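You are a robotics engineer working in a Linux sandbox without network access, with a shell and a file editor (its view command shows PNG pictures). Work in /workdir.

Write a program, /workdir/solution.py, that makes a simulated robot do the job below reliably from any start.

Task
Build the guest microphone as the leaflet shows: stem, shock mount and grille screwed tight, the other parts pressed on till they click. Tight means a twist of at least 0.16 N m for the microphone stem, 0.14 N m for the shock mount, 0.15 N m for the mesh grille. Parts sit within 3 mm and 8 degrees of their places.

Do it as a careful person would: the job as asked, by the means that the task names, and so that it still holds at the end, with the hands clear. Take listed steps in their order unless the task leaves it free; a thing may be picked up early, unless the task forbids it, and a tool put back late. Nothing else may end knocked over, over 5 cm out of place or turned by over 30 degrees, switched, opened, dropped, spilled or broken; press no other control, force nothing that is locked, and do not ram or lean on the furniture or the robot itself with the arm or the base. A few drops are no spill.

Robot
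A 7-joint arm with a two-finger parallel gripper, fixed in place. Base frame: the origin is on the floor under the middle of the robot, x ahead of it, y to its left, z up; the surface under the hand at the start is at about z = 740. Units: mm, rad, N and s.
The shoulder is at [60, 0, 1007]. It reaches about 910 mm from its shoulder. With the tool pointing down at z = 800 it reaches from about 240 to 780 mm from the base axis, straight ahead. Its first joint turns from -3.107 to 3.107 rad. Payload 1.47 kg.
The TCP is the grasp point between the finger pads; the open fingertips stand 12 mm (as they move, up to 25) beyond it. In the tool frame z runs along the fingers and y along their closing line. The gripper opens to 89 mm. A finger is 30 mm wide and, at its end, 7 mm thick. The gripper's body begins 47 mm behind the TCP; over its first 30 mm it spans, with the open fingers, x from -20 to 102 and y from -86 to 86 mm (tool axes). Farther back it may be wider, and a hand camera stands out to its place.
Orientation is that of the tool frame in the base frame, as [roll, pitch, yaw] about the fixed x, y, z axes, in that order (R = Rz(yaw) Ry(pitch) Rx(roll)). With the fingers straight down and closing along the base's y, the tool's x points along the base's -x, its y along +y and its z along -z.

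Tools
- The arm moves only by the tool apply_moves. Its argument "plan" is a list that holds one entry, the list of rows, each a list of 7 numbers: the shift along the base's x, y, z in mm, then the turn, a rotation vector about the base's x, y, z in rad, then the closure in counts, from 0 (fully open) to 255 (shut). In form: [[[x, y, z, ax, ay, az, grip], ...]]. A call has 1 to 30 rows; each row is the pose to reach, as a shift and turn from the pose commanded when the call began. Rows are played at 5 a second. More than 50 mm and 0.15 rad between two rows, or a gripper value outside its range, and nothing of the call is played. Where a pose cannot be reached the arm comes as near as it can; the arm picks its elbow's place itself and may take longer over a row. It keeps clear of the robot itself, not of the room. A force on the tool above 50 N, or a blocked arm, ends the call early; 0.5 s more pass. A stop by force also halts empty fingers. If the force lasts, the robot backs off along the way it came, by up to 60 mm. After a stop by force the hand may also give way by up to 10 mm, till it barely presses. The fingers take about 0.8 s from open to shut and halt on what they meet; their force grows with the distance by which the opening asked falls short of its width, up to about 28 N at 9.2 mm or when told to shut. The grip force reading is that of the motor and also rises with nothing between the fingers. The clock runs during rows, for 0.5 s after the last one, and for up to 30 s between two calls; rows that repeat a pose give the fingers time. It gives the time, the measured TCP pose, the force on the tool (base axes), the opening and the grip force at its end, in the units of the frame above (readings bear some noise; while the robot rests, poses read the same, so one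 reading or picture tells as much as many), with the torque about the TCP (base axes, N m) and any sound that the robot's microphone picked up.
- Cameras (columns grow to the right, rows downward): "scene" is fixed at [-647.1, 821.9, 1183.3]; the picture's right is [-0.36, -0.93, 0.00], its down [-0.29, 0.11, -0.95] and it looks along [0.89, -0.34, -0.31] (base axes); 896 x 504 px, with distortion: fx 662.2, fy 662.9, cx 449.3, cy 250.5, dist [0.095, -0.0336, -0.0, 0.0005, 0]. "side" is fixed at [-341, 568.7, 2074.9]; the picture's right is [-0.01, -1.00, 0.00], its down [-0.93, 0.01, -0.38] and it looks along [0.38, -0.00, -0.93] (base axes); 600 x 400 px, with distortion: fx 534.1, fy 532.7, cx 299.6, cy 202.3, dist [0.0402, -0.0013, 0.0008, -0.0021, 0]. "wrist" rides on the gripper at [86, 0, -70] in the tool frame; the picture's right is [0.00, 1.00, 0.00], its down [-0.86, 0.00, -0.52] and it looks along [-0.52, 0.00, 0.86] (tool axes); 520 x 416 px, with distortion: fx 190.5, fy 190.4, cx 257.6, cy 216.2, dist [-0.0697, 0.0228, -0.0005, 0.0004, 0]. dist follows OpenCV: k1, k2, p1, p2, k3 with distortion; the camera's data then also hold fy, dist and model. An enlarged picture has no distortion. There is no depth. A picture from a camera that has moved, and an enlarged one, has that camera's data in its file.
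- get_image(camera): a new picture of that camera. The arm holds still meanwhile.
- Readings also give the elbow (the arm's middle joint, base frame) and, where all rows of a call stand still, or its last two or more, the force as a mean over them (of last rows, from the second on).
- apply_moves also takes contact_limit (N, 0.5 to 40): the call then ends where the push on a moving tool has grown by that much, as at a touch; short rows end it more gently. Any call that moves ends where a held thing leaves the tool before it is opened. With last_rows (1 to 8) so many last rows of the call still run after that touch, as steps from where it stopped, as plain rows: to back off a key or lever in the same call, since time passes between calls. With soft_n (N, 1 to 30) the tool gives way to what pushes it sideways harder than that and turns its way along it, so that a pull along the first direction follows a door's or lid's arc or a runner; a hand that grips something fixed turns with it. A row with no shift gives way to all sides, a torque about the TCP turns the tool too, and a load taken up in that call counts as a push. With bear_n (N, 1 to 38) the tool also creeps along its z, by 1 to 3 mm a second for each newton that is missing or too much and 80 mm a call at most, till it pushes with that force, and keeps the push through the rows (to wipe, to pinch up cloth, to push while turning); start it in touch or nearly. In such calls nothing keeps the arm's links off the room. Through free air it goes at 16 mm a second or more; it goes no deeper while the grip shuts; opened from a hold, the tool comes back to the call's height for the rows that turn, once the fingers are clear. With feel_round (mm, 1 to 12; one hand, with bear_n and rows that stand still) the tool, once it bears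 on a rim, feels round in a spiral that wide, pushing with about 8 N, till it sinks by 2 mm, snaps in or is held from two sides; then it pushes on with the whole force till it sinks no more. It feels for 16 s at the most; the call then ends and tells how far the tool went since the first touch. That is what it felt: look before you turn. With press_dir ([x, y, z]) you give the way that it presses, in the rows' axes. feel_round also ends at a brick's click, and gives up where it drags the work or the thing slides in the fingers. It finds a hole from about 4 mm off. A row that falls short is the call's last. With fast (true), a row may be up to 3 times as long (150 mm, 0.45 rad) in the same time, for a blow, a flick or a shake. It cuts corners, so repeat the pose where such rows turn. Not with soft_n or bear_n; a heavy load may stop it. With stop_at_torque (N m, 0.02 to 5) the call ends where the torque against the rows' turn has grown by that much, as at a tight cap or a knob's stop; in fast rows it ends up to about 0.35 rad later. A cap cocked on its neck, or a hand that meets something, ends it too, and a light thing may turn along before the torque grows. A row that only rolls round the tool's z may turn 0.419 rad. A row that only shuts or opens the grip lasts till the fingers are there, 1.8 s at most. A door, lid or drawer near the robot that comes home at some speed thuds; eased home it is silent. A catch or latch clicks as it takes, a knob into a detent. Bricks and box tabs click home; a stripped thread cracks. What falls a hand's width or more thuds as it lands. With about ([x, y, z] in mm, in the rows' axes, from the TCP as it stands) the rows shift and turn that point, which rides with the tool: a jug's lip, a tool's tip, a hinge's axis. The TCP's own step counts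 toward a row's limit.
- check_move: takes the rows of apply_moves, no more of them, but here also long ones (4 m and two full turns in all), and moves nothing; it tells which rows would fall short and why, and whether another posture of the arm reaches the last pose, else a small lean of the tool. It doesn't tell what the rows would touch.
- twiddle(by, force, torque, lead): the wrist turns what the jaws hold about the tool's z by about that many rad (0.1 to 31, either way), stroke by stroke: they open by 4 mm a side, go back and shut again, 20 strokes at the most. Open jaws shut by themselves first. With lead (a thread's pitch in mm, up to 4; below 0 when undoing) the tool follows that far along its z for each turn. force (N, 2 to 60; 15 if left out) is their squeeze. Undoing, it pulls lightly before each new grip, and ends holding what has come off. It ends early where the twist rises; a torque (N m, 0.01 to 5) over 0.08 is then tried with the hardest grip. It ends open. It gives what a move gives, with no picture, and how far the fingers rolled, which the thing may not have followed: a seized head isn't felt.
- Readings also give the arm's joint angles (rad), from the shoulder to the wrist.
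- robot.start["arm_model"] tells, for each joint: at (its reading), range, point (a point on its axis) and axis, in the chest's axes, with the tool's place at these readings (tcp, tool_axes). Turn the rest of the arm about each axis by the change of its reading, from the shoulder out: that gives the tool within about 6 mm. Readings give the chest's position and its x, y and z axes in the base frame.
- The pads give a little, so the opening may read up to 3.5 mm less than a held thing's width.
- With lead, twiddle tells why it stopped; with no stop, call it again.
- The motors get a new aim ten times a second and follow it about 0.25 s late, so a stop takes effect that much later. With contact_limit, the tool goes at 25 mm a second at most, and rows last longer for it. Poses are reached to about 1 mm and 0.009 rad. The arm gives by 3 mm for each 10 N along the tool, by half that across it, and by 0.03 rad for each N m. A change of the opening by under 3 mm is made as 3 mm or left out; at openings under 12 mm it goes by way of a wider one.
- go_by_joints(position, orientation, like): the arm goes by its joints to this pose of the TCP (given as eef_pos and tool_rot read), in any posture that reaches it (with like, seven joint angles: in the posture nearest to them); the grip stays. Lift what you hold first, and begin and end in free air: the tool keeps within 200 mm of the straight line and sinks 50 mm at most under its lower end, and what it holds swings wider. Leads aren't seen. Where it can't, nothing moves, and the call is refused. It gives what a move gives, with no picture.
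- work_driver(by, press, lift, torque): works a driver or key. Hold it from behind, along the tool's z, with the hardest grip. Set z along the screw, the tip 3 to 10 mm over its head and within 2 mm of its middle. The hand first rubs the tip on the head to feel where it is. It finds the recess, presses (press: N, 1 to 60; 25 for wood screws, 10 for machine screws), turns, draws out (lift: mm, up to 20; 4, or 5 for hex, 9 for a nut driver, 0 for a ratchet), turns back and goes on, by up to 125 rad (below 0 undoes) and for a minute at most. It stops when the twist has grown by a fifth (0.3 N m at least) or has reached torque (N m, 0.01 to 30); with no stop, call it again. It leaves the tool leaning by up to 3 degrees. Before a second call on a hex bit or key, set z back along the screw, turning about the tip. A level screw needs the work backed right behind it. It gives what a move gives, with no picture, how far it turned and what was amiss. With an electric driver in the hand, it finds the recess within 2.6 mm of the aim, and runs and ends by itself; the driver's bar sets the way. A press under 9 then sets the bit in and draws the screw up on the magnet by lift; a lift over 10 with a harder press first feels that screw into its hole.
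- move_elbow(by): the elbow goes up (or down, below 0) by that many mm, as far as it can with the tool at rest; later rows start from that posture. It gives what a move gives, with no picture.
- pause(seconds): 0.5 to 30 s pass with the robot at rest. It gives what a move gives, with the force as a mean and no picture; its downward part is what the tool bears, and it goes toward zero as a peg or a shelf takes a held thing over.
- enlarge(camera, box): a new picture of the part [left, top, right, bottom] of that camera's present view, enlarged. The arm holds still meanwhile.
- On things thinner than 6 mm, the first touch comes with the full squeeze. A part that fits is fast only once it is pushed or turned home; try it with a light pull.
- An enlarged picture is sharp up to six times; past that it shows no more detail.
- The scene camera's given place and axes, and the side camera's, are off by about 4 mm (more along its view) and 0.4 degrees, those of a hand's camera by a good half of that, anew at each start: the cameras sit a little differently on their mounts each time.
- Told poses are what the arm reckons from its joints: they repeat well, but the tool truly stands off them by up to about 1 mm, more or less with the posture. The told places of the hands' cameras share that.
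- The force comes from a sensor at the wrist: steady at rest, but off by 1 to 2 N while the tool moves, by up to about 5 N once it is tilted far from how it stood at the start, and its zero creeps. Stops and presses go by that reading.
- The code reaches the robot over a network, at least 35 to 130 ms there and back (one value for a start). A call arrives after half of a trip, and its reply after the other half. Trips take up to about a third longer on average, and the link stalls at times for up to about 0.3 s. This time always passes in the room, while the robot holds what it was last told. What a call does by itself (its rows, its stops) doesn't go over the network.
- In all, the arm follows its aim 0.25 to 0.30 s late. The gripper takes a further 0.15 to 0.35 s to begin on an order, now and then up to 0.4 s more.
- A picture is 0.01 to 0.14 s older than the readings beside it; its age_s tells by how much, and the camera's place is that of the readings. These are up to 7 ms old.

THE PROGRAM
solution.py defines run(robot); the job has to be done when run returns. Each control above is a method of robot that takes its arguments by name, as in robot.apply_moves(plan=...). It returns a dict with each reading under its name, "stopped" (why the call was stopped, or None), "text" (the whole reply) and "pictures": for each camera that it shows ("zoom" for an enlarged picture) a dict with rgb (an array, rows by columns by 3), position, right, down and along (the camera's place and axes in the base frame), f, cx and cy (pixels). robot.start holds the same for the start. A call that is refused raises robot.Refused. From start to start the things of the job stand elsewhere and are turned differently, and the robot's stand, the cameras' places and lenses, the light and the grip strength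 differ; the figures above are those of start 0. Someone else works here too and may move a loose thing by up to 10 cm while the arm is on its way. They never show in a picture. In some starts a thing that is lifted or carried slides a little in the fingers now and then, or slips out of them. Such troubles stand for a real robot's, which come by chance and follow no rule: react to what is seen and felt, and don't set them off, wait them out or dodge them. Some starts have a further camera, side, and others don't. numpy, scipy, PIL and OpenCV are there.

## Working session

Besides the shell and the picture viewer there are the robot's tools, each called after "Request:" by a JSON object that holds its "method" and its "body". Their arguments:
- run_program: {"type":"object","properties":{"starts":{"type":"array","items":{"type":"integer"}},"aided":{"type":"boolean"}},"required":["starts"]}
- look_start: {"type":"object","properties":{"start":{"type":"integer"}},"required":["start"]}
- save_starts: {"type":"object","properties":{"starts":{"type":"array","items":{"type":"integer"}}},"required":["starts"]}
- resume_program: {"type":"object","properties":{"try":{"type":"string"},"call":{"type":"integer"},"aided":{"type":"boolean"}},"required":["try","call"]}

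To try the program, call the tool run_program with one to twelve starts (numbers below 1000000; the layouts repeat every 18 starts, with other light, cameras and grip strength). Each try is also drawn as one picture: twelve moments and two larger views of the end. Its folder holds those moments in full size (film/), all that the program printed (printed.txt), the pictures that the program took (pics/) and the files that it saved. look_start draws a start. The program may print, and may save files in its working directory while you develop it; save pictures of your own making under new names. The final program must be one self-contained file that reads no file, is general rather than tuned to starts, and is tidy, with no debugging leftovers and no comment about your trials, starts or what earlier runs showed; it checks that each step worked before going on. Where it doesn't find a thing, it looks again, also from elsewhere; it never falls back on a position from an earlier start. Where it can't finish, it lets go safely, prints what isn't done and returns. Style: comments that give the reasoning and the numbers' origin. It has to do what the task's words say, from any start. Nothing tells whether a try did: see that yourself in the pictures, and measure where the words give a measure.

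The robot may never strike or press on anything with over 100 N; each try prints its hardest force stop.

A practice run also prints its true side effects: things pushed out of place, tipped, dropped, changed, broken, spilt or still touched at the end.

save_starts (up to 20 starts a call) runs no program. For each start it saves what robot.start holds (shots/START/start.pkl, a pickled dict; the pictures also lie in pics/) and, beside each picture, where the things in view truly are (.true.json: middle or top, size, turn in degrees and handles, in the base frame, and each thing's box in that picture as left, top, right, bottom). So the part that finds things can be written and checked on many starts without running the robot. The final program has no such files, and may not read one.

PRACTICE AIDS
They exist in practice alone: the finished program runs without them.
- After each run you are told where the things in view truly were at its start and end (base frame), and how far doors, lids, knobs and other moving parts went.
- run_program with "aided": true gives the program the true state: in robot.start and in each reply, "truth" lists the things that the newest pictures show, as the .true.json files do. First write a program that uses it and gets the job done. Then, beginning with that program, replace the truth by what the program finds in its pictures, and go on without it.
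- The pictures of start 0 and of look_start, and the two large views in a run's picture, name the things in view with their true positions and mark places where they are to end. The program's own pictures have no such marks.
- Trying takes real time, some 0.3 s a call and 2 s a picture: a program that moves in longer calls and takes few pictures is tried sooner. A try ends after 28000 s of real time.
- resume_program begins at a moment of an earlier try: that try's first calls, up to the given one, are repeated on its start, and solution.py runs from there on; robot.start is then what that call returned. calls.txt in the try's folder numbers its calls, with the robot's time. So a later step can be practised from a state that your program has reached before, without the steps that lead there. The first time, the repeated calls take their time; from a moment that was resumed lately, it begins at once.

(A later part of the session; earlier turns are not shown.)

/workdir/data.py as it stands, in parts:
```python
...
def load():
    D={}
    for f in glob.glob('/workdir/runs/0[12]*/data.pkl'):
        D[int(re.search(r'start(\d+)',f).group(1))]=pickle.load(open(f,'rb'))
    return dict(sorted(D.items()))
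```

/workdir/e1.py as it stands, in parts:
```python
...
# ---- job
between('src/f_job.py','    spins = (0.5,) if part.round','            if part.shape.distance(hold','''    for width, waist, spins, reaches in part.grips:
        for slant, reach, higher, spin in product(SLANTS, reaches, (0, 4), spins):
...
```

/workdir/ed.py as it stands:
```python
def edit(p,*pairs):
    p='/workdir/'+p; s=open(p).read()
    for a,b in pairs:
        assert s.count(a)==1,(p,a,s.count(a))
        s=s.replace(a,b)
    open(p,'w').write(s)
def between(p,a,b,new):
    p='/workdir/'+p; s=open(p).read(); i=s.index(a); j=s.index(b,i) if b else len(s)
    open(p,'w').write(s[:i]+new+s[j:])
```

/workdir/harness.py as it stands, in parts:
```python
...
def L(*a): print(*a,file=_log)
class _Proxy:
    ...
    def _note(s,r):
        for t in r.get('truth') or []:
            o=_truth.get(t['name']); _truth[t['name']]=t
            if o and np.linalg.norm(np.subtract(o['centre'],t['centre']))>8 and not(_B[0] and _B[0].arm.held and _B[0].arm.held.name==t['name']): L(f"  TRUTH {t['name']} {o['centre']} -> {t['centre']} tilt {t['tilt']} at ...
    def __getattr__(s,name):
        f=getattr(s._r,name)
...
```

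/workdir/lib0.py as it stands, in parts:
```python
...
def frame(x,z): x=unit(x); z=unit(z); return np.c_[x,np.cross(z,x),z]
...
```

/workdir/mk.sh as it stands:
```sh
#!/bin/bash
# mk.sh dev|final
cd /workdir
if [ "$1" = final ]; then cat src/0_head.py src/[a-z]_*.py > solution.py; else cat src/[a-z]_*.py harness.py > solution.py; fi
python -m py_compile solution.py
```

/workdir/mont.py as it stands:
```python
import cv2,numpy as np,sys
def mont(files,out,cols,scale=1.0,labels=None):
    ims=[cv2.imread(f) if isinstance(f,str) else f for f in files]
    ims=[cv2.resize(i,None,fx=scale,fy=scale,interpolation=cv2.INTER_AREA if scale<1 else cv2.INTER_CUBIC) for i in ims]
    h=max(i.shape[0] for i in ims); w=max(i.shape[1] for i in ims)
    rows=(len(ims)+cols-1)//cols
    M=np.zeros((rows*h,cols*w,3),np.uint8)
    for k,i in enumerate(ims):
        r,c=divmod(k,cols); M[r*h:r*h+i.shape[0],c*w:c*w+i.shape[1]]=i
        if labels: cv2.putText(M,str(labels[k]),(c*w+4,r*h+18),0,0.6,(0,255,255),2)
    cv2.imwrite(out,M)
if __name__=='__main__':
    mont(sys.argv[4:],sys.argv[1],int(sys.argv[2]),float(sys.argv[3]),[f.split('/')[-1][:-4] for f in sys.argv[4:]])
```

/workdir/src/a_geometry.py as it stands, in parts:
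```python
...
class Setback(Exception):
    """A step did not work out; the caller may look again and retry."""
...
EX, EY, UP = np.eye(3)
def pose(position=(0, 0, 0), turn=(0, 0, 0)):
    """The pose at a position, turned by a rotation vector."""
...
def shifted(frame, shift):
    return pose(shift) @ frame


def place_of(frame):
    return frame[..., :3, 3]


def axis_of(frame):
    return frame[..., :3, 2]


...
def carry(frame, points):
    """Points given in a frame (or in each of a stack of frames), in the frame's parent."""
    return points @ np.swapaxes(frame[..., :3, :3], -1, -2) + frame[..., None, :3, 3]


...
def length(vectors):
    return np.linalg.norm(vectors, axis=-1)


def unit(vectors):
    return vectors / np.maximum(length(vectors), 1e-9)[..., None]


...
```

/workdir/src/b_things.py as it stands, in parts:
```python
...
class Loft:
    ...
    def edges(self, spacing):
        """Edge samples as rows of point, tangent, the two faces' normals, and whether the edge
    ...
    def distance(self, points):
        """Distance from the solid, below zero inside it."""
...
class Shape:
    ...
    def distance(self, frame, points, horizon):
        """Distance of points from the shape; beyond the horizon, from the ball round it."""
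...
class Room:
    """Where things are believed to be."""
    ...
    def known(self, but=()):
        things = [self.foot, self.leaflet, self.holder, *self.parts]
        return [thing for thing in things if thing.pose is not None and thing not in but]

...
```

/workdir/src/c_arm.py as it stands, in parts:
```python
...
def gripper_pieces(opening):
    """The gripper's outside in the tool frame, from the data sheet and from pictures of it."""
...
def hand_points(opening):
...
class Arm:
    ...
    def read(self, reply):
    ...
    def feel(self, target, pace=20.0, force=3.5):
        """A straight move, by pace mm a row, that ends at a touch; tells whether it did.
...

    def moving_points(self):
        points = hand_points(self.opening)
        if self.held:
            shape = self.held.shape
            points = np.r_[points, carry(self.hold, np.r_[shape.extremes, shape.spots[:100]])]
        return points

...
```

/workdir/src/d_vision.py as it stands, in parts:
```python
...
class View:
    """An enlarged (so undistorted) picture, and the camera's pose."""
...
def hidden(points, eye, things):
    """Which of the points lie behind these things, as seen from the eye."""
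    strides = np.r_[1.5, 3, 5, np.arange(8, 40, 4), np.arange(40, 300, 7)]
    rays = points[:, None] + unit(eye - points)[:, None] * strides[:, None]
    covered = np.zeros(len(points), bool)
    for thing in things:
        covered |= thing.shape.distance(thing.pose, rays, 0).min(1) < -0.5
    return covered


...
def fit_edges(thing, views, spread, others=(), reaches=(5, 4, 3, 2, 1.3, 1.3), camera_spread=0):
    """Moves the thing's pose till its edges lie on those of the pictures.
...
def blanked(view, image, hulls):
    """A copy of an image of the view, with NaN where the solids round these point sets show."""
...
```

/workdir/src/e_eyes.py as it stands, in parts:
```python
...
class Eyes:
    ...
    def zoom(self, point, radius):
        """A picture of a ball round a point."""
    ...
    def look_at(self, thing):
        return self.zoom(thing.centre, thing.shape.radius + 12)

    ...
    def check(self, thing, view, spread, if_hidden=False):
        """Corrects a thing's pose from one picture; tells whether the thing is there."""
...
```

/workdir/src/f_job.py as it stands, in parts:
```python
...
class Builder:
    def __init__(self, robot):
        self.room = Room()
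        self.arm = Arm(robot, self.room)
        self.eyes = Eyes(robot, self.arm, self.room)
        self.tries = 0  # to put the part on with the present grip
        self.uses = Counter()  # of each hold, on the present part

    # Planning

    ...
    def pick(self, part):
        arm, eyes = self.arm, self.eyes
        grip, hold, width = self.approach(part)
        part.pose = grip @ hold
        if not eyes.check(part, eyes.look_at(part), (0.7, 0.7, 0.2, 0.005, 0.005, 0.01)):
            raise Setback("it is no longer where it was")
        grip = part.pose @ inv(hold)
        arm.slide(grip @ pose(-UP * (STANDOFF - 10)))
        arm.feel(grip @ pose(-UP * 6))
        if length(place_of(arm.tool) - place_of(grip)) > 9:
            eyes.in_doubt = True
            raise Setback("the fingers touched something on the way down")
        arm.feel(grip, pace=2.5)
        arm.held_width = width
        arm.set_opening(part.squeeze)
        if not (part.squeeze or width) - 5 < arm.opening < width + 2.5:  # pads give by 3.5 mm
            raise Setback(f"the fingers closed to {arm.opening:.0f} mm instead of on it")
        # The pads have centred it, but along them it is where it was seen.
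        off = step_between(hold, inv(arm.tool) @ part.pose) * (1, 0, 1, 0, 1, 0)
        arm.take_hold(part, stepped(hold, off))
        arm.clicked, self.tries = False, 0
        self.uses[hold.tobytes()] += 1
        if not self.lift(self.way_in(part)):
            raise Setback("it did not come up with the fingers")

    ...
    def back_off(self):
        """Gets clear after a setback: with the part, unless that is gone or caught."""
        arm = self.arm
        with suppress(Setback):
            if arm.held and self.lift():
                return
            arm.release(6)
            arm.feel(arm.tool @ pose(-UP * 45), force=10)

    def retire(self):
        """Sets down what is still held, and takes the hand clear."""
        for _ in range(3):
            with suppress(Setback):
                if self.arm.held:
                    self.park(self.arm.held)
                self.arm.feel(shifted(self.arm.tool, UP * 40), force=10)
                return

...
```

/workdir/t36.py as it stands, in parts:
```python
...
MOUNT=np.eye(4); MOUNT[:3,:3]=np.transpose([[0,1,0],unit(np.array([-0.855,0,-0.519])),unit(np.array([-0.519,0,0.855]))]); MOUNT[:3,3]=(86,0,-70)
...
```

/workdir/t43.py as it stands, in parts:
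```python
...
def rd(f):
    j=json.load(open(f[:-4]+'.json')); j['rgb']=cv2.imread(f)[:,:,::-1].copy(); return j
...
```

```bash
cd /workdir && cat > /tmp/e.py <<'EOF'
from ed import *
edit('src/f_job.py',('''        part.pose = grip @ hold
        if not eyes.check(part, eyes.look_at(part), (0.7, 0.7, 0.2, 0.005, 0.005, 0.01)):
            raise Setback("it is no longer where it was")
''','''        part.pose = grip @ hold
        # Steel can mirror the board so well that from one side it shows no edges. So where it was
        # missed before, and a search has since found it right there, this look does not count.
        there = eyes.check(part, eyes.look_at(part), (0.7, 0.7, 0.2, 0.005, 0.005, 0.01))
        if not there and length(part.centre - self.missed) > 4:
            self.missed = part.centre
            raise Setback("it is no longer where it was")
'''),
('''        self.uses = Counter()  # of each hold, on the present part
''','''        self.uses = Counter()  # of each hold, on the present part
        self.missed = np.zeros(3)  # where the last look before a grip did not show the part
'''))
s=open('harness.py').read()
s=s.replace("""            o=_truth.get(t['name']); _truth[t['name']]=t
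""","""            o=_truth.get(t['name']); _truth[t['name']]=t
            if o and t['name']=='pop screen' and o['yaw']!=t['yaw'] and len(_B[0].room.built)<6: L(f"  NUDGE {o['centre']} {o['yaw']} -> {t['centre']} {t['yaw']} at #{_n[0]}")
""")
open('harness.py','w').write(s)
EOF
PYTHONPATH=. python /tmp/e.py; ./mk.sh dev; awk 'length>100{print FILENAME": "FNR}' src/*.py
```

```text
(no output)
```

Request:
{"method": "run_program", "body": {"starts": [328], "aided": true}}

```text
start 328: the program ran to its end; ended at 749 s after 474 calls; force stops 0; side effects: none; picture: runs/082_start328/film.png
truly, at the start (base frame, mm): microphone stem middle [394.0, 494.0, 759.0], turned 27.0 degrees; shock mount middle [320.0, 505.0, 768.0], turned -105.0 degrees; microphone body middle [526.0, 117.0, 767.0], turned 13.0 degrees; microphone capsule middle [564.0, 336.0, 754.0], turned 123.0 degrees; mesh grille middle [331.0, 70.0, 769.0], turned 84.0 degrees; foam cover middle [291.0, -9.0, 773.0], turned -53.0 degrees; pop screen middle [475.0, 520.0, 857.0], turned -90.0 degrees
truly, at the end (base frame, mm): microphone stem middle [464.0, 252.0, 799.0], turned 131.0 degrees; shock mount middle [464.0, 252.0, 846.0], turned -133.0 degrees; microphone body middle [464.0, 252.0, 890.0], turned 127.0 degrees; microphone capsule middle [464.0, 252.0, 940.0], turned 113.0 degrees; mesh grille middle [464.0, 252.0, 945.0], turned 111.0 degrees; foam cover middle [464.0, 252.0, 954.0], turned -42.0 degrees; pop screen middle [465.0, 328.0, 876.0], turned -90.0 degrees; microphone foot middle [465.0, 280.0, 763.0], turned -90.0 degrees; green work board middle [425.0, 280.0, 751.0], turned -90.0 degrees; guest microphone leaflet middle [760.0,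 305.0, 873.0], turned -77.0 degrees
microphone stem: it is no longer where it was
microphone body: it slipped out of the fingers
The microphone is built.
```

```bash
cd /workdir && sed -n '30,112p' runs/082_start328/log.txt | cut -c1-230; grep NUDGE runs/082_start328/log.txt
```

```text
  spot 1.07 1.11 microphone capsule c=[564.7 333.9 754. ] tilt=18.3 err=[ 0.7 -2.1  0. ] true tilt=20
  spot 1.17 1.07 shock mount c=[320.6 504.7 767.1] tilt=1.9 err=[ 0.6 -0.3 -0.9] true tilt=0
  spot 1.08 1.17 mesh grille c=[330.1  70.1 770.8] tilt=0.9 err=[-0.9  0.1  1.8] true tilt=0
  spot 1.02 1.08 microphone stem c=[394.6 492.5 761.1] tilt=94.3 err=[ 0.6 -1.5  2.1] true tilt=96
  = microphone foot c=[464.  279.7 763. ] tilt=0.0 err=[-1.  -0.3  0. ] true tilt=0 yaw=-90.3/-90.0
  = leaflet c=[742.2 297.7 872.8] tilt=0.0
  = pop screen's holder c=[475.7 519.5 754.6] tilt=0.1
  = microphone stem c=[394.6 492.5 761.1] tilt=94.3 err=[ 0.6 -1.5  2.1] true tilt=96
  = shock mount c=[320.6 504.7 767.1] tilt=1.9 err=[ 0.6 -0.3 -0.9] true tilt=0
  = microphone body c=[524.4 115.5 768.9] tilt=91.1 err=[-1.6 -1.5  1.9] true tilt=90
  = microphone capsule c=[564.7 333.9 754. ] tilt=18.3 err=[ 0.7 -2.1  0. ] true tilt=20
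  = mesh grille c=[330.1  70.1 770.8] tilt=0.9 err=[-0.9  0.1  1.8] true tilt=0
  = foam cover c=[289.5 -10.6 771.8] tilt=11.7 err=[-1.5 -1.6 -1.2] true tilt=8
  = pop screen c=[475.8 519.5 857.6] tilt=0.1 err=[ 0.8 -0.5  0.6] true tilt=0 yaw=-89.3/-90.0
  correction [ 0.1   2.09 -3.23  0.    0.    0.  ]
inspect microphone stem cpu=43
  #33 t=76.7 n=8 [-160.73  205.3   -36.3     0.     -0.      0.71    0.  ]  -> [304.1, 484.8, 871.3] w=89.0 F=[-0.1, 0.1, -0.4] Mz=0.0 q=[ 1.66  0.41 -0.62  1.88  0.29  0.94  1.96]  
  #36 t=78.2 n=1 [0] {'by': 80} -> [304.7, 484.5, 871.9] w=89.0 F=[-0.2, -0.1, -0.4] Mz=0.0 q=[ 1.45  0.36 -0.38  1.88  0.16  0.93  2.04]  
  #37 t=82.6 n=19 [51.16 88.95 -0.38 -0.    0.    1.05  0.  ]  -> [355.9, 574.0, 871.1] w=89.0 F=[-0.2, -0.1, -0.2] Mz=0.0 q=[ 1.21  0.7  -0.16  1.32  0.12  1.13  1.03]  
  #40 t=86.3 n=14 [  49.84 -166.41  -21.75    0.     -0.     -0.      0.  ]  -> [405.8, 407.9, 849.5] w=89.0 F=[-0.1, -0.1, -0.1] Mz=0.0 q=[ 1.04  0.36 -0.19  1.94  0.09  0.86  0.8 ]  
  inspect True 1.07 microphone stem c=[393.4 493.  760. ] tilt=95.4 err=[-0.6 -1.   1. ] true tilt=96
pick microphone stem cpu=45
approach microphone stem cpu=45
  #42 t=92.5 n=1 [  0.     0.     0.     0.     0.     0.   143.26]  -> [405.9, 407.9, 849.8] w=38.7 F=[0.2, -0.1, -0.1] Mz=0.0 q=[ 1.04  0.36 -0.19  1.94  0.09  0.86  0.8 ]  
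  #44 t=94.6 n=7 [-23.84  40.69  -3.29   0.41  -0.02   0.4  143.26]  -> [381.6, 448.3, 846.7] w=38.7 F=[0.2, -0.3, 0.1] Mz=0.02 q=[ 0.85  0.29  0.03  2.13  0.61  0.52 -0.03]  
  approach slant=102 lean=23 hold=[-15.65   0.    18.85]
  check True 0.59 pic 45 microphone stem c=[393.2 493.4 760. ] tilt=95.4 err=[-0.8 -0.6  1. ] true tilt=96
  #46 t=95.9 n=3 [ -0.26   4.58  -9.35  -0.     0.    -0.   143.26]  -> [381.3, 452.9, 837.3] w=38.7 F=[0.1, -0.1, -0.1] Mz=0.01 q=[ 0.86  0.32  0.04  2.12  0.62  0.5  -0.03]  
  #47 t=98.6 n=3 [ -3.24  20.97 -49.6   -0.     0.    -0.   143.26] {'contact_limit': 3.5} -> [378.8, 473.8, 787.7] w=38.7 F=[0.3, -0.3, -0.3] Mz=0.02 q=[ 0.86  0.47  0.08  2.06  0.66  0.41 -0.06]  
  #48 t=99.8 n=3 [ -1.11   2.4   -5.51   0.01  -0.     0.   143.26] {'contact_limit': 3.5} -> [376.9, 476.2, 782.4] w=38.7 F=[0.2, -0.2, -0.4] Mz=0.02 q=[ 0.85  0.49  0.1   2.05  0.68  0.39 -0.07]  
  #49 t=101.0 n=1 [  0.   0.   0.   0.   0.   0. 255.]  -> [376.9, 476.5, 781.4] w=30.1 F=[-0.2, 0.1, -0.3] Mz=0.01 q=[ 0.85  0.49  0.1   2.05  0.68  0.39 -0.08]  
  way_in microphone stem wanted=0 got=0 at [-215.  -32.   20.]
  #50 t=103.1 n=7 [  0.   0.  10.   0.   0.   0. 255.] {'contact_limit': 6} -> [377.5, 476.0, 791.8] w=30.1 F=[0.3, -0.2, -2.0] Mz=0.02 q=[ 0.86  0.46  0.09  2.06  0.66  0.41 -0.06]  
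  #51 t=104.8 n=2 [ -0.6   0.5  29.6   0.    0.    0.  255. ] {'contact_limit': 8} -> [376.9, 476.7, 821.6] w=30.1 F=[0.0, -0.3, -2.2] Mz=0.0 q=[0.88 0.4  0.06 2.06 0.61 0.47 0.  ]  
park microphone stem cpu=48
  #53 t=107.7 n=10 [-47.79 -96.57  30.07  -0.25  -0.32   0.4  255.  ]  -> [329.0, 379.6, 852.0] w=30.1 F=[0.2, -0.1, -2.1] Mz=0.01 q=[ 1.01  0.04 -0.05  2.42 -0.03  0.47  0.13]  
  hold True H0=0.63 H1=0.64 pic 54 moved [ 0.04 -0.14 -0.02 -0.   -0.06 -0.  ] microphone stem c=[344.6 398.  831.3] tilt=90.1 err=[-0.4 -0.   0.3] true tilt=90 tool err [-0.2 -0.3 -0.3]
  #55 t=109.1 n=3 [  0.18   0.4  -10.34  -0.    -0.    -0.   255.  ]  -> [329.1, 380.3, 841.4] w=30.1 F=[0.4, -0.2, -1.6] Mz=0.01 q=[ 1.01  0.07 -0.05  2.43 -0.05  0.43  0.14]  
  #56 t=111.8 n=3 [  0.08  -0.3  -51.74   0.     0.    -0.   255.  ] {'contact_limit': 3.5} -> [329.1, 380.6, 789.3] w=30.1 F=[0.4, -0.2, -2.0] Mz=0.01 q=[ 1.    0.21 -0.04  2.45 -0.06  0.27  0.15]  
  #57 t=114.1 n=10 [  0.08  -0.6  -13.64   0.     0.    -0.   255.  ] {'contact_limit': 3.5} -> [329.3, 380.0, 782.1] w=30.1 F=[0.2, -0.4, -0.4] Mz=0.02 q=[ 1.    0.23 -0.04  2.45 -0.06  0.25  0.15]  stopped in row 9: the force on
  #58 t=115.1 n=1 [  0.     0.     0.     0.     0.     0.   140.11]  -> [329.3, 380.0, 782.2] w=40.3 F=[0.5, -0.4, -0.4] Mz=0.02 q=[ 1.    0.23 -0.04  2.45 -0.06  0.25  0.15]  
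  #59 t=116.5 n=4 [ -9.86 -11.04  68.42   0.     0.     0.   140.11]  -> [319.1, 368.5, 850.4] w=40.3 F=[0.4, -0.2, -0.3] Mz=0.02 q=[ 0.99  0.01 -0.03  2.48 -0.04  0.45  0.14]  
advance microphone stem cpu=49
inspect microphone stem cpu=49
  #61 t=118.5 n=6 [ 43.95  39.73  16.26  -0.14   0.16  -0.33 140.11]  -> [363.8, 408.4, 867.0] w=40.3 F=[0.2, -0.2, -0.3] Mz=0.0 q=[ 0.98  0.24 -0.05  2.04  0.01  0.85  0.4 ]  
  #64 t=120.7 n=7 [-108.23   -3.12    6.49   -0.      0.01    0.52  140.11]  -> [254.6, 404.9, 873.0] w=40.3 F=[0.0, 0.0, -0.2] Mz=0.0 q=[ 1.04  0.06  0.08  2.26 -0.01  0.82  0.08]  
  #67 t=123.7 n=11 [ 51.73 -88.39   0.76  -0.    -0.    -1.05 140.11]  -> [307.0, 316.5, 873.9] w=40.3 F=[0.0, -0.1, -0.5] Mz=0.0 q=[ 0.9  -0.09  0.01  2.43  0.    0.8   0.91]  
  inspect True 1.15 microphone stem c=[345.3 400.1 759.9] tilt=95.9 err=[ 0.3 -0.9  0.9] true tilt=96
pick microphone stem cpu=50
approach microphone stem cpu=50
  #69 t=126.3 n=1 [  0.    0.    0.    0.    0.    0.  123.2]  -> [306.9, 316.9, 874.0] w=46.4 F=[0.1, 0.0, -0.4] Mz=0.0 q=[ 0.9  -0.09  0.01  2.43  0.    0.8   0.91]  
  #71 t=129.0 n=10 [ 45.91  91.82 -30.57  -0.13   0.29   0.85 123.2 ]  -> [352.6, 408.1, 843.5] w=46.4 F=[-0.1, -0.2, -0.4] Mz=0.0 q=[0.9  0.48 0.04 1.72 0.01 1.25 0.08]  
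  approach slant=78 lean=18 hold=[-19.56   0.    20.33]
  check False 0.00 pic 72 microphone stem c=[345.3 400.1 759.9] tilt=95.9 err=[ 0.3 -0.9  0.9] true tilt=96
SETBACK in pick: it is no longer where it was
SETBACK in advance: it is no longer where it was
back_off  cpu=51
  #73 t=130.3 n=1 [ 0.    0.    0.    0.    0.    0.   87.67]  -> [352.6, 408.1, 843.5] w=58.2 F=[0.0, -0.1, -0.4] Mz=0.0 q=[0.9  0.48 0.04 1.72 0.01 1.25 0.08]  
  NUDGE [475.0, 520.0, 857.0] -90.0 -> [475.0, 525.0, 857.0] -92.0 at #74
  #74 t=132.7 n=3 [ 9.06 10.37 42.84  0.    0.    0.   87.67] {'contact_limit': 10} -> [361.6, 419.2, 886.3] w=58.2 F=[0.0, -0.5, -0.5] Mz=-0.01 q=[0.9  0.48 0.04 1.59 0.01 1.38 0.08]  
advance microphone stem cpu=51
inspect microphone stem cpu=51
  #76 t=136.1 n=13 [  1.62  -9.28 -21.28   0.2   -0.24  -0.33  87.67]  -> [363.1, 409.2, 864.5] w=58.2 F=[0.2, -0.4, -0.3] Mz=0.0 q=[ 0.92  0.25  0.02  2.03 -0.    0.86  0.41]  
  #79 t=138.3 n=7 [-107.36   -2.23    7.34    0.     -0.      0.52   87.67]  -> [255.6, 408.1, 871.7] w=58.2 F=[0.4, -0.4, -0.3] Mz=0.0 q=[ 0.98  0.07  0.15  2.26 -0.02  0.81  0.1 ]  
  #82 t=142.4 n=16 [ 15.16 -59.56   0.41   0.     0.01  -1.57  87.67]  -> [271.3, 347.8, 872.4] w=58.2 F=[0.1, -0.2, -0.3] Mz=0.01 q=[ 0.9  -0.07  0.13  2.42  0.02  0.79  1.53]  
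  inspect True 1.13 microphone stem c=[345.3 399.7 759.5] tilt=95.8 err=[ 0.3 -1.3  0.5] true tilt=96
pick microphone stem cpu=52
approach microphone stem cpu=52
  #84 t=145.1 n=1 [  0.    0.    0.    0.    0.    0.  123.2]  -> [271.3, 348.0, 872.5] w=46.4 F=[0.0, -0.1, -0.2] Mz=0.0 q=[ 0.9  -0.07  0.13  2.42  0.02  0.79  1.53]  
  #86 t=148.6 n=14 [ 81.52  60.34 -29.42  -0.06   0.33   1.36 123.2 ]  -> [352.4, 408.2, 843.3] w=46.4 F=[0.4, -0.3, 0.0] Mz=-0.02 q=[ 0.83  0.49  0.13  1.72 -0.04  1.25  0.12]  
  approach slant=78 lean=18 hold=[-19.56   0.    20.33]
  check False 0.00 pic 87 microphone stem c=[345.3 399.7 759.5] tilt=95.8 err=[ 0.3 -1.3  0.5] true tilt=96
  #88 t=149.9 n=3 [ -1.6   -2.16  -9.74   0.     0.    -0.   123.2 ]  -> [351.2, 406.4, 833.1] w=46.4 F=[0.0, 0.0, -0.3] Mz=0.01 q=[ 0.83  0.5   0.13  1.73 -0.03  1.23  0.12]  
  #89 t=152.6 n=3 [-11.27 -12.79 -50.95   0.    -0.     0.   123.2 ] {'contact_limit': 3.5} -> [339.4, 393.5, 782.4] w=46.4 F=[-0.2, -0.2, 0.2] Mz=0.01 q=[ 0.82  0.53  0.13  1.85 -0.04  1.07  0.12]  
  #90 t=153.8 n=3 [ -0.68  -1.27  -5.96  -0.01  -0.     0.   123.2 ] {'contact_limit': 3.5} -> [339.6, 392.1, 776.7] w=46.4 F=[0.2, 0.0, -0.2] Mz=0.0 q=[ 0.83  0.54  0.13  1.86 -0.05  1.06  0.13]  
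  #91 t=155.2 n=1 [  0.   0.   0.   0.   0.   0. 255.]  -> [339.3, 392.2, 776.8] w=29.4 F=[-0.1, 0.2, 0.0] Mz=0.0 q=[ 0.83  0.54  0.13  1.86 -0.05  1.06  0.13]  
  way_in microphone stem wanted=19 got=19 at [-121.  -79.   20.]
  #92 t=157.2 n=7 [  0.   0.  10.   0.   0.   0. 255.] {'contact_limit': 6} -> [339.1, 392.2, 786.6] w=29.4 F=[0.0, -0.1, -2.0] Mz=0.0 q=[ 0.83  0.52  0.13  1.86 -0.04  1.08  0.13]  
  #93 t=159.3 n=2 [ 19.36  -0.03  30.2    0.     0.     0.   255.  ] {'contact_limit': 8} -> [358.2, 392.0, 817.0] w=29.4 F=[0.4, 0.0, -1.9] Mz=-0.01 q=[ 0.81  0.5   0.12  1.79 -0.04  1.17  0.1 ]  
insert microphone stem cpu=53
  #95 t=166.2 n=30 [  85.47 -141.15   26.68    0.23   -1.78   -1.07  255.  ]  -> [444.0, 250.9, 843.0] w=29.4 F=[0.8, 0.4, -1.5] Mz=-0.1 q=[ 1.36  0.5  -0.27  2.24 -1.3   1.32  2.69]  
  hold True H0=0.72 H1=0.73 pic 96 moved [ 0.5  -0.1   0.37 -0.   -0.08 -0.  ] microphone stem c=[457.9 241.6 854.7] tilt=0.1 err=[-0.1 -0.4  0.7] true tilt=0 tool err [ 0.7  0.4 -0. ]
  check True 0.84 pic 98 microphone foot c=[465.9 279.9 763. ] tilt=0.0 err=[ 0.9 -0.1  0. ] true tilt=0 yaw=-90.6/-90.0
  NUDGE [475.0, 520.0, 857.0] -90.0 -> [475.0, 525.0, 857.0] -92.0 at #74
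```

```bash
cd /workdir && cat > /tmp/e.py <<'EOF'
from ed import *
edit('src/d_vision.py',('''    rays = points[:, None] + unit(eye - points)[:, None] * strides[:, None]
''','''    strides = np.minimum(strides, length(eye - points)[:, None])  # no farther than the eye
    rays = points[:, None] + unit(eye - points)[:, None] * strides[..., None]
'''))
edit('src/c_arm.py',('''    def moving_points(self):
''','''    def withdraw(self, shift):
        """Moves by as much of an unplanned shift as keeps the back of the hand off all things."""
        tools = shifted(self.tool, np.outer(np.linspace(0, 1, 10), shift))
        points = hand_points(self.opening)
        gaps = self.room.distance(carry(tools, points[points[:, 2] < -45])).min(1)
        free = gaps[1:] >= min(6, gaps[0] - 1)
        self.feel(tools[np.argmin(np.append(free, False))], force=10)

    def moving_points(self):
'''))
edit('src/f_job.py',('''            arm.feel(arm.tool @ pose(-UP * 45), force=10)
''','''            arm.withdraw(-45 * axis_of(arm.tool))
'''),('''                self.arm.feel(shifted(self.arm.tool, UP * 40), force=10)
''','''                self.arm.withdraw(UP * 40)
'''),('''that from one side it shows no edges. So where it was
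''','''that from one side it shows few edges. So where it was
'''))
EOF
PYTHONPATH=. python /tmp/e.py; awk 'length>100{print FILENAME": "FNR}' src/*.py; ls runs/082_start328/o/*room.pkl | head -3; ls runs/082_start328/pics | grep png | sed -n '20,32p' | tr '\n' ' '
cat > t62.py <<'EOF'
from t43 import *
d='runs/082_start328'
R=pickle.load(open(sorted(glob.glob(d+'/o/*room.pkl'))[1],'rb'))
room=Room(); room.board.pose=R['poses']['work board']
for t in [room.foot,room.leaflet,room.holder,*room.parts]: t.pose=R['poses'].get(t.name)
stem=room.parts[0]
zs=sorted(glob.glob(d+'/pics/*zoom.png'))
j=rd(zs[20]); print(zs[20]); v=View(j); tool=v.frame@inv(MOUNT); print(place_of(tool)); v.frame=v.frame@pose((.1,2.09,-3.23))
v.logs=blanked(v,v.logs,[carry(tool,p) for p in gripper_pieces(46)])
print(fit_edges(copy(stem),[v],(0.7, 0.7, 0.2, 0.005, 0.005, 0.01),room.known(but=[stem]))[:2])
tools=shifted(tool,np.outer(np.linspace(0,1,10),-45*axis_of(tool))); p=hand_points(58)
print(room.distance(carry(tools,p[p[:,2]<-45])).min(1))
EOF
python t62.py; SRC=src_bak14 python t62.py
```

```text
runs/082_start328/o/0041_room.pkl
runs/082_start328/o/0068_room.pkl
runs/082_start328/o/0083_room.pkl
064_zoom.png 074_zoom.png 077_zoom.png 080_zoom.png 085_zoom.png 091_zoom.png 094_zoom.png 097_zoom.png 102_zoom.png 113_zoom.png 114_zoom.png 115_zoom.png 117_zoom.png runs/082_start328/pics/085_zoom.png
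[352.18 407.46 843.49]
(np.float64(0.4433224515492801), 147)
[10.3   8.35  7.09  5.96  4.83  3.7   2.57  1.43  0.3  -2.09]
runs/082_start328/pics/085_zoom.png
[352.18 407.46 843.49]
(0.0, 0)
[10.3   8.35  7.09  5.96  4.83  3.7   2.57  1.43  0.3  -2.09]
```

```bash
cd /workdir && awk '{printf "%s:%s:%s ", $1,$2,substr($4,1,2)}' runs/080_start326/calls.txt | tr ' ' '\n' | awk -F: '$2>365 && $2<700' | tr '\n' ' ' | cut -c1-3800; echo; python - <<'EOF'
import glob,json
for f in sorted(glob.glob('/workdir/runs/080_start326/pics/*zoom.json')):
    j=json.load(open(f)); n=int(f.split('/')[-1][:3])
    if 270<n<480: print(n,round(j['f']),end=' | ')
EOF
```

```text
209:366.8:ap 210:368.0:ap 211:370.0:ap 212:372.0:ap 213:374.1:ap 214:374.4:ch 215:379.6:ap 216:379.7:en 217:379.9:en 218:390.7:en 219:393.0:ap 220:394.8:ap 221:395.1:ch 222:396.7:ap 223:396.8:en 224:396.9:en 225:397.4:en 226:399.7:ap 227:399.8:en 228:399.9:en 229:402.3:ap 230:403.6:ap 231:405.0:ap 232:407.0:ap 233:409.6:ap 234:416.9:ap 235:419.5:ap 236:421.9:ap 237:422.1:ch 238:424.6:ap 239:424.7:en 240:424.9:ch 241:427.8:ap 242:427.9:en 243:428.2:ch 244:430.2:ap 245:430.3:en 246:433.4:ch 247:435.5:ap 248:435.6:en 249:435.7:en 250:435.9:ch 251:437.9:ap 252:437.9:en 253:438.1:en 254:438.3:ch 255:440.3:ap 256:440.4:en 257:440.5:en 258:440.7:ch 259:442.7:ap 260:442.8:en 261:442.9:en 262:462.9:ch 263:464.6:ap 264:464.6:en 265:464.9:ch 266:466.8:ap 267:466.9:en 268:467.1:ch 269:469.2:ap 270:469.3:en 271:472.4:ch 272:474.9:ap 273:474.9:en 274:475.1:en 275:475.3:ch 276:477.1:ap 277:477.2:en 278:477.3:en 279:477.5:ch 280:479.7:ap 281:479.8:en 282:479.9:en 283:480.1:ch 284:482.1:ap 285:482.2:en 286:482.3:en 287:497.5:ch 288:501.5:ap 289:501.6:en 290:501.7:en 291:501.9:ch 292:503.7:ap 293:503.8:en 294:503.9:en 295:504.1:ch 296:506.2:ap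 297:506.2:en 298:506.4:en 299:506.6:ch 300:508.6:ap 301:508.7:en 302:508.8:en 303:526.0:ch 304:528.0:ap 305:528.1:en 306:528.4:ch 307:530.5:ap 308:530.5:en 309:530.8:ch 310:533.7:ap 311:533.8:en 312:536.2:ap 313:538.6:ap 314:538.9:ch 315:543.7:ap 316:544.9:ap 317:545.0:en 318:545.1:en 319:545.3:ch 320:547.1:ap 321:547.2:en 322:547.3:en 323:547.5:ch 324:549.5:ap 325:549.6:en 326:549.8:en 327:549.9:ch 328:552.0:ap 329:552.1:en 330:552.2:en 331:569.5:ch 332:571.8:ap 333:571.9:en 334:572.1:ch 335:573.1:mo 336:575.9:ap 337:576.0:en 338:576.3:ch 339:578.5:ap 340:578.6:en 341:580.1:ch 342:583.3:ap 343:583.4:en 344:583.5:en 345:583.7:ch 346:585.5:ap 347:585.6:en 348:585.7:en 349:585.9:ch 350:588.0:ap 351:588.0:en 352:588.1:en 353:588.3:ch 354:590.4:ap 355:590.5:en 356:590.6:en 357:607.7:ch 358:608.6:mo 359:611.1:ap 360:611.2:en 361:611.4:ch 362:613.3:ap 363:613.4:en 364:613.7:ch 365:618.3:ap 366:618.4:en 367:621.6:ap 368:621.7:ch 369:623.6:ap 370:623.7:en 371:624.9:ap 372:627.7:ap 373:628.9:ap 374:630.7:ap 375:632.7:ap 376:634.6:ap 377:636.6:ap 378:636.9:ch 379:638.7:ap 380:638.8:en 381:639.0:ch 382:642.9:ap 383:643.0:en 384:643.2:ch 385:644.2:mo 386:647.0:ap 387:647.1:en 388:650.8:ap 389:651.0:ch 390:656.0:ap 391:657.0:ap 392:657.1:en 393:658.4:ap 394:661.2:ap 395:662.4:ap 396:664.4:ap 397:666.4:ap 398:668.3:ap 399:668.7:ch 400:669.6:mo 401:675.5:ap 402:676.4:mo 403:681.2:ap 404:681.3:en 405:681.5:en 406:682.0:en 407:684.1:ap 408:684.2:en 409:684.3:en 410:685.8:ap 411:687.1:ap 412:689.0:ap 413:691.0:ap 414:693.6:ap 

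273 636 | 276 394 | 279 637 | 282 307 | 283 307 | 286 307 | 287 307 | 290 307 | 291 307 | 294 307 | 295 307 | 299 474 | 302 393 | 305 635 | 308 307 | 309 307 | 312 307 | 313 307 | 316 307 | 317 307 | 320 307 | 321 307 | 325 307 | 326 307 | 329 307 | 330 307 | 333 307 | 334 307 | 337 307 | 338 307 | 342 634 | 345 477 | 348 478 | 354 307 | 355 307 | 358 307 | 359 307 | 362 307 | 363 307 | 366 307 | 367 307 | 371 637 | 375 477 | 378 389 | 381 307 | 382 307 | 385 307 | 386 307 | 389 307 | 390 307 | 393 307 | 394 307 | 399 474 | 402 475 | 405 476 | 409 537 | 419 635 | 423 636 | 427 476 | 432 538 | 445 265 | 446 333 | 447 181 | 449 422 | 450 331 | 467 536 | 471 762 | 474 1137 | 477 619 | 
```

```bash
cd /workdir && P=runs/080_start326/pics; L=$(ls $P/*zoom.png | awk -F/ '{n=substr($NF,1,3)+0; if(n>=236 && n<=280) print}'); python mont.py v/m.jpg 5 0.5 $L $P/{299,302,305,342,345,348,371,375,378,399,402,405,409,419}_zoom.png && echo ok
```

```text
ok
```

View /workdir/v/m.jpg

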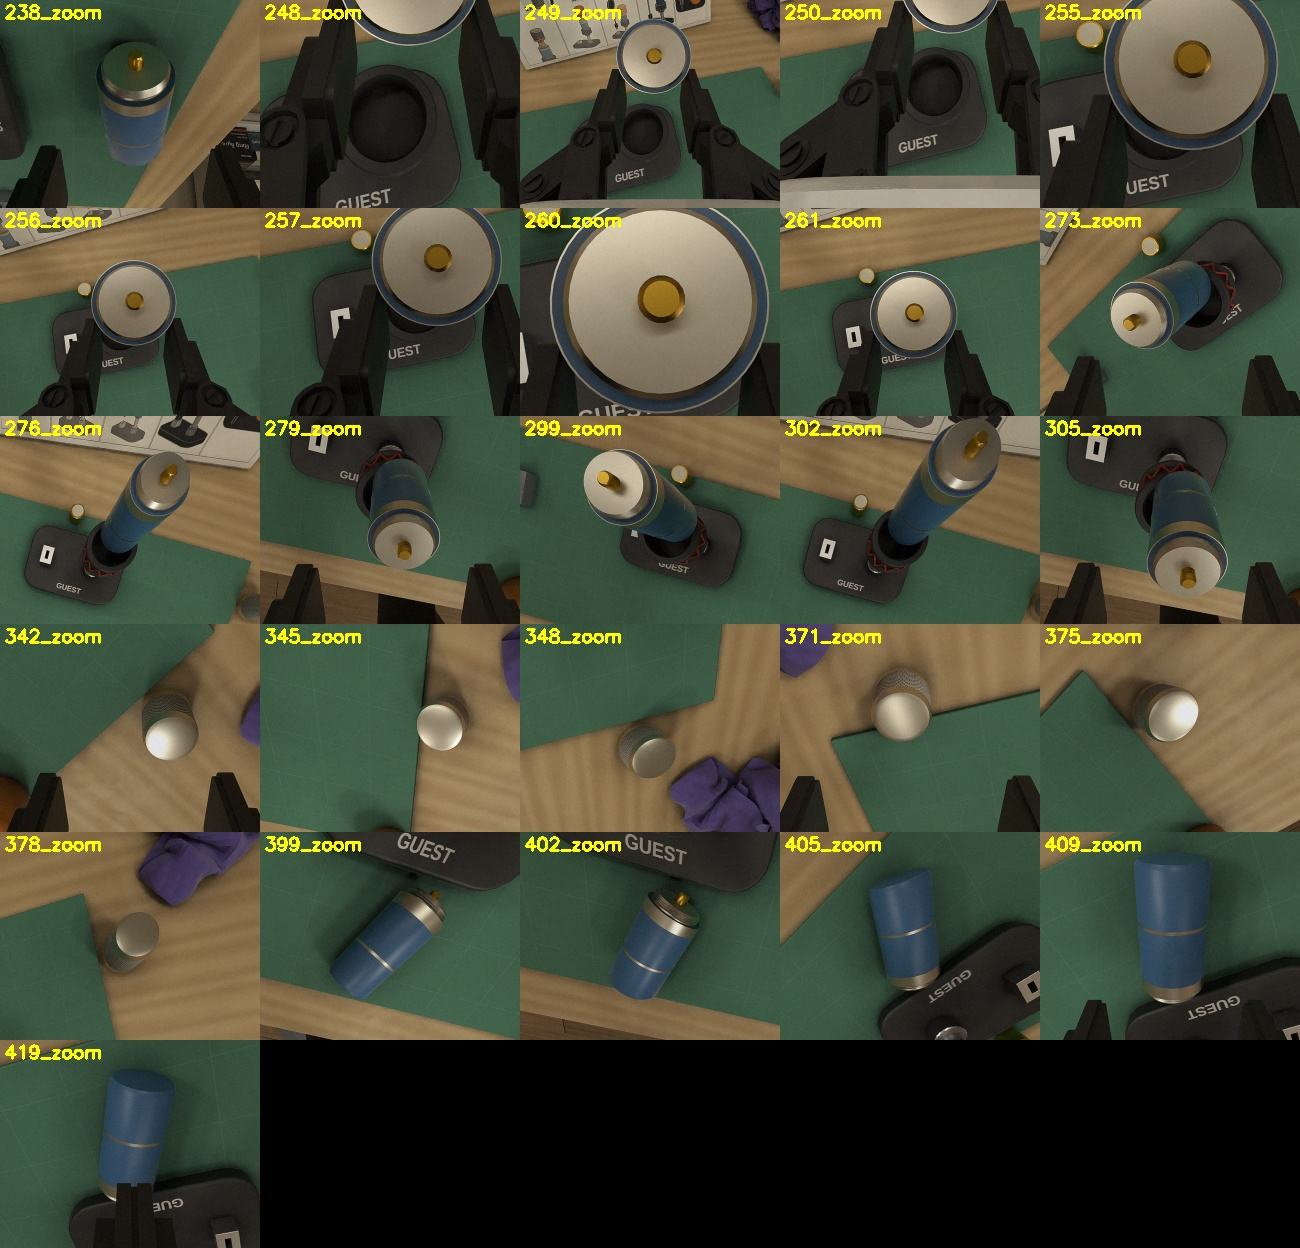

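```bash
cd /workdir && cat > t63.py <<'EOF'
import glob,re,numpy as np
n=0
for f in sorted(glob.glob('runs/0[5-8]*/log.txt')):
    L=open(f).read().split('\n'); n+=1; slant=None; ctx=None
    for i,l in enumerate(L):
        if l.startswith('  approach slant'): slant=l.split()[1]
        if re.match(r'(pick|insert|screw|press|park) ',l): ctx=l.split(' cpu')[0]
        m=re.match(r'  hold (\w+) .*moved \[(.*?)\] (.*?) c=.*tool err (.*)',l)
        if m:
            v=np.array([float(x) for x in m[2].split()])
            if np.linalg.norm(v[:3])>7 and 'foam' not in l:
                nxt=[x[:60] for x in L[i:i+45] if x.startswith(('SETBACK in adv','  inserted'))][:2]
                print('SLIDE',f[5:-8],ctx,slant,v[[0,2,4]].round(),m[4],nxt)
        if l.startswith('SETBACK in advance') and 'slipped' in l:
            k=[x for x in L[:i] if x.startswith('  #')][-1]
            t=[x[8:] for x in L[i-3:i+40] if x.startswith('  TRUTH') and ctx.split(' ',1)[1] in x][-1:]
            print('SLIP ',f[5:-8],ctx,re.search(r'-> (\[.*?\])',k)[1],t and t[0].split('-> ')[1])
print(n)
EOF
python t63.py | cut -c1-230
```

```text
SLIP  055_start80 insert microphone stem [112.6, 498.8, 875.0] []
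SLIDE 056_start89 insert microphone body slant=65 [ 2. -7.  4.] [-20.   -0.1 -34.9] ['SETBACK in advance: it has shifted in the fingers', 'SETBACK in advance: the foot is no longer where it was']
SLIDE 056_start89 insert microphone body slant=65 [-15. -18.  -1.] [-33.7   0.2 -53.2] ['SETBACK in advance: it has shifted in the fingers', 'SETBACK in advance: the foot is no longer where it was']
SLIDE 056_start89 insert microphone body slant=65 [-2. -9.  6.] [-37.2  -0.4 -66.9] ['SETBACK in advance: the foot is no longer where it was']
SLIDE 056_start89 insert pop screen slant=20 [-11.  12.  -3.] [ 0.1 -0.7  0.7] ['  inserted over_seat=0.7']
SLIDE 060_start97 insert mesh grille slant=0 [-4. 21. -6.] [-3.1  1.  -0.6] ['  inserted over_seat=8.5']
SLIDE 061_start98 insert pop screen slant=10 [-20.   9.  -6.] [ 0.3  0.1 -7.1] ['  inserted over_seat=7.6']
SLIP  064_start123 insert microphone body [382.6, 339.1, 964.8] []
SLIDE 065_start127 insert microphone body slant=65 [ 3. 15.  5.] [-0.7  0.5  0.1] ['  inserted over_seat=0.8']
SLIP  067_start141 insert microphone body [375.9, 352.1, 970.0] []
SLIP  067_start144 insert microphone stem [36.3, 680.4, 879.0] []
SLIP  069_start146 pick microphone body [180.0, 437.9, 817.3] []
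SLIP  069_start147 pick microphone stem [401.0, 267.3, 803.7] []
SLIP  069_start148 insert shock mount [318.6, 505.5, 929.8] []
SLIDE 069_start151 insert pop screen slant=30 [4. 7. 0.] [0.4 1.4 0.5] ['  inserted over_seat=0.6']
SLIDE 077_start166 insert mesh grille slant=0 [-1. 19. -1.] [-0.4  0.5 -0.5] ['  inserted over_seat=4.9']
SLIDE 079_start315 park microphone capsule slant=140 [-4.  6.  0.] [-4.   0.1  4.3] []
SLIDE 079_start315 insert mesh grille slant=0 [ 1. 21. -0.] [ 2.3 -0.2 -3.2] ['  inserted over_seat=7.1']
SLIP  082_start328 pick microphone body [495.0, 110.3, 818.0] []
SLIDE 082_start328 insert mesh grille slant=0 [ 0. 19. -0.] [ 0.8 -1.2 -0.8] ['  inserted over_seat=5.3']
SLIDE 082_start328 insert pop screen slant=10 [-12.  15.  -3.] [-0.7 -0.7  3. ] ['  inserted over_seat=-1.3']
100
```

```bash
cd /workdir && cat > solution.py <<'EOF'
import numpy as np
from scipy.spatial.transform import Rotation
def run(robot):
    r=robot.get_image(camera='wrist'); p=robot.pause(seconds=0.5)
    R=Rotation.from_euler('xyz',p['tool_rot']).as_matrix()
    print(p['eef_pos'],R[:,2].round(2),R[:,0].round(2),p['gripper_width'])
    for t in r['truth']:
        if t['name'] in('microphone body','shock mount'): print(t['name'],t['centre'],t['tilt'],((np.array(t['centre'])-p['eef_pos'])@R).round(1))
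EOF
```

```text
(no output)
```

Request:
{"method": "resume_program", "body": {"try": "080_start326", "call": 216, "aided": true}}

```text
start 326: the program ran to its end; ended at 381 s after 2 calls; force stops 0; side effects: gmic body is still touched; picture: runs/083_start326/film.png
truly, at the start (base frame, mm): microphone stem middle [90.0, 581.0, 759.0], turned -156.0 degrees; shock mount middle [138.0, 675.0, 768.0], turned -45.0 degrees; microphone body middle [166.0, 445.0, 767.0], turned 3.0 degrees; microphone capsule middle [281.0, 634.0, 757.0], turned 155.0 degrees; mesh grille middle [473.0, 350.0, 763.0], turned 81.0 degrees; foam cover middle [310.0, 257.0, 775.0], turned -60.0 degrees; pop screen middle [74.0, 739.0, 857.0], turned -45.0 degrees; purple t-shirt middle [689.0, 390.0, 784.0], its own corners (two of the hem, then the upper outer ends) [[617.0, 450.0, 743.0], [709.0, 395.0, 742.0], [541.0, 355.0, 752.0], [682.0, 480.0, 741.0]], the middle of its top edge [744.0, 289.0, 745.0], 12% lying open; microphone foot middle [237.0, 562.0, 763.0], turned -45.0 degrees; green work board middle [209.0, 534.0, 751.0], turned -45.0 degrees
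truly, at the end (base frame, mm): microphone stem middle [258.0, 542.0, 799.0], turned 0.0 degrees; shock mount middle [258.0, 542.0, 846.0], turned -42.0 degrees; microphone body middle [294.0, 552.0, 966.0], turned -158.0 degrees; microphone capsule middle [282.0, 633.0, 757.0], turned 155.0 degrees; mesh grille middle [473.0, 350.0, 763.0], turned 81.0 degrees; foam cover middle [310.0, 257.0, 775.0], turned -60.0 degrees; pop screen middle [75.0, 739.0, 857.0], turned -45.0 degrees; microphone foot middle [238.0, 562.0, 763.0], turned -45.0 degrees; green work board middle [209.0, 534.0, 751.0], turned -45.0 degrees; guest microphone leaflet middle [458.0, 763.0, 873.0], turned -38.0 degrees
[257.4, 526.6, 975.9] [ 0.75  0.5  -0.43] [0.36 0.24 0.9 ] 37.5
shock mount [258.0, 542.0, 846.0] 0 [-113.6  -12.7   63.7]
microphone body [294.0, 552.0, 966.0] 31 [10.1 -1.  44.5]
```

Request:
{"method": "resume_program", "body": {"try": "080_start326", "call": 229, "aided": true}}

```text
start 326: the program ran to its end; ended at 402 s after 2 calls; force stops 0; side effects: none; picture: runs/084_start326/film.png
truly, at the start (base frame, mm): microphone stem middle [90.0, 581.0, 759.0], turned -156.0 degrees; shock mount middle [138.0, 675.0, 768.0], turned -45.0 degrees; microphone body middle [166.0, 445.0, 767.0], turned 3.0 degrees; microphone capsule middle [281.0, 634.0, 757.0], turned 155.0 degrees; mesh grille middle [473.0, 350.0, 763.0], turned 81.0 degrees; foam cover middle [310.0, 257.0, 775.0], turned -60.0 degrees; pop screen middle [74.0, 739.0, 857.0], turned -45.0 degrees; purple t-shirt middle [689.0, 390.0, 784.0], its own corners (two of the hem, then the upper outer ends) [[617.0, 450.0, 743.0], [709.0, 395.0, 742.0], [541.0, 355.0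, 752.0], [682.0, 480.0, 741.0]], the middle of its top edge [744.0, 289.0, 745.0], 12% lying open; microphone foot middle [237.0, 562.0, 763.0], turned -45.0 degrees; green work board middle [209.0, 534.0, 751.0], turned -45.0 degrees
truly, at the end (base frame, mm): microphone stem middle [258.0, 542.0, 799.0], turned -1.0 degrees; shock mount middle [258.0, 542.0, 846.0], turned -44.0 degrees; microphone body middle [354.0, 604.0, 765.0], turned 143.0 degrees; microphone capsule middle [282.0, 633.0, 757.0], turned 155.0 degrees; mesh grille middle [473.0, 350.0, 763.0], turned 81.0 degrees; foam cover middle [310.0, 257.0, 775.0], turned -60.0 degrees; pop screen middle [75.0, 739.0, 857.0], turned -45.0 degrees; microphone foot middle [238.0, 562.0, 763.0], turned -45.0 degrees; green work board middle [209.0, 534.0, 751.0], turned -45.0 degrees; guest microphone leaflet middle [458.0, 763.0, 873.0], turned -38.0 degrees
[232.2, 525.0, 935.8] [ 0.53  0.35 -0.78] [0.64 0.43 0.63] 0.0
shock mount [258.0, 542.0, 846.0] 0 [-32.8   0.   89.1]
microphone body [354.0, 604.0, 765.0] 85 [  4.6   1.5 224.1]
```

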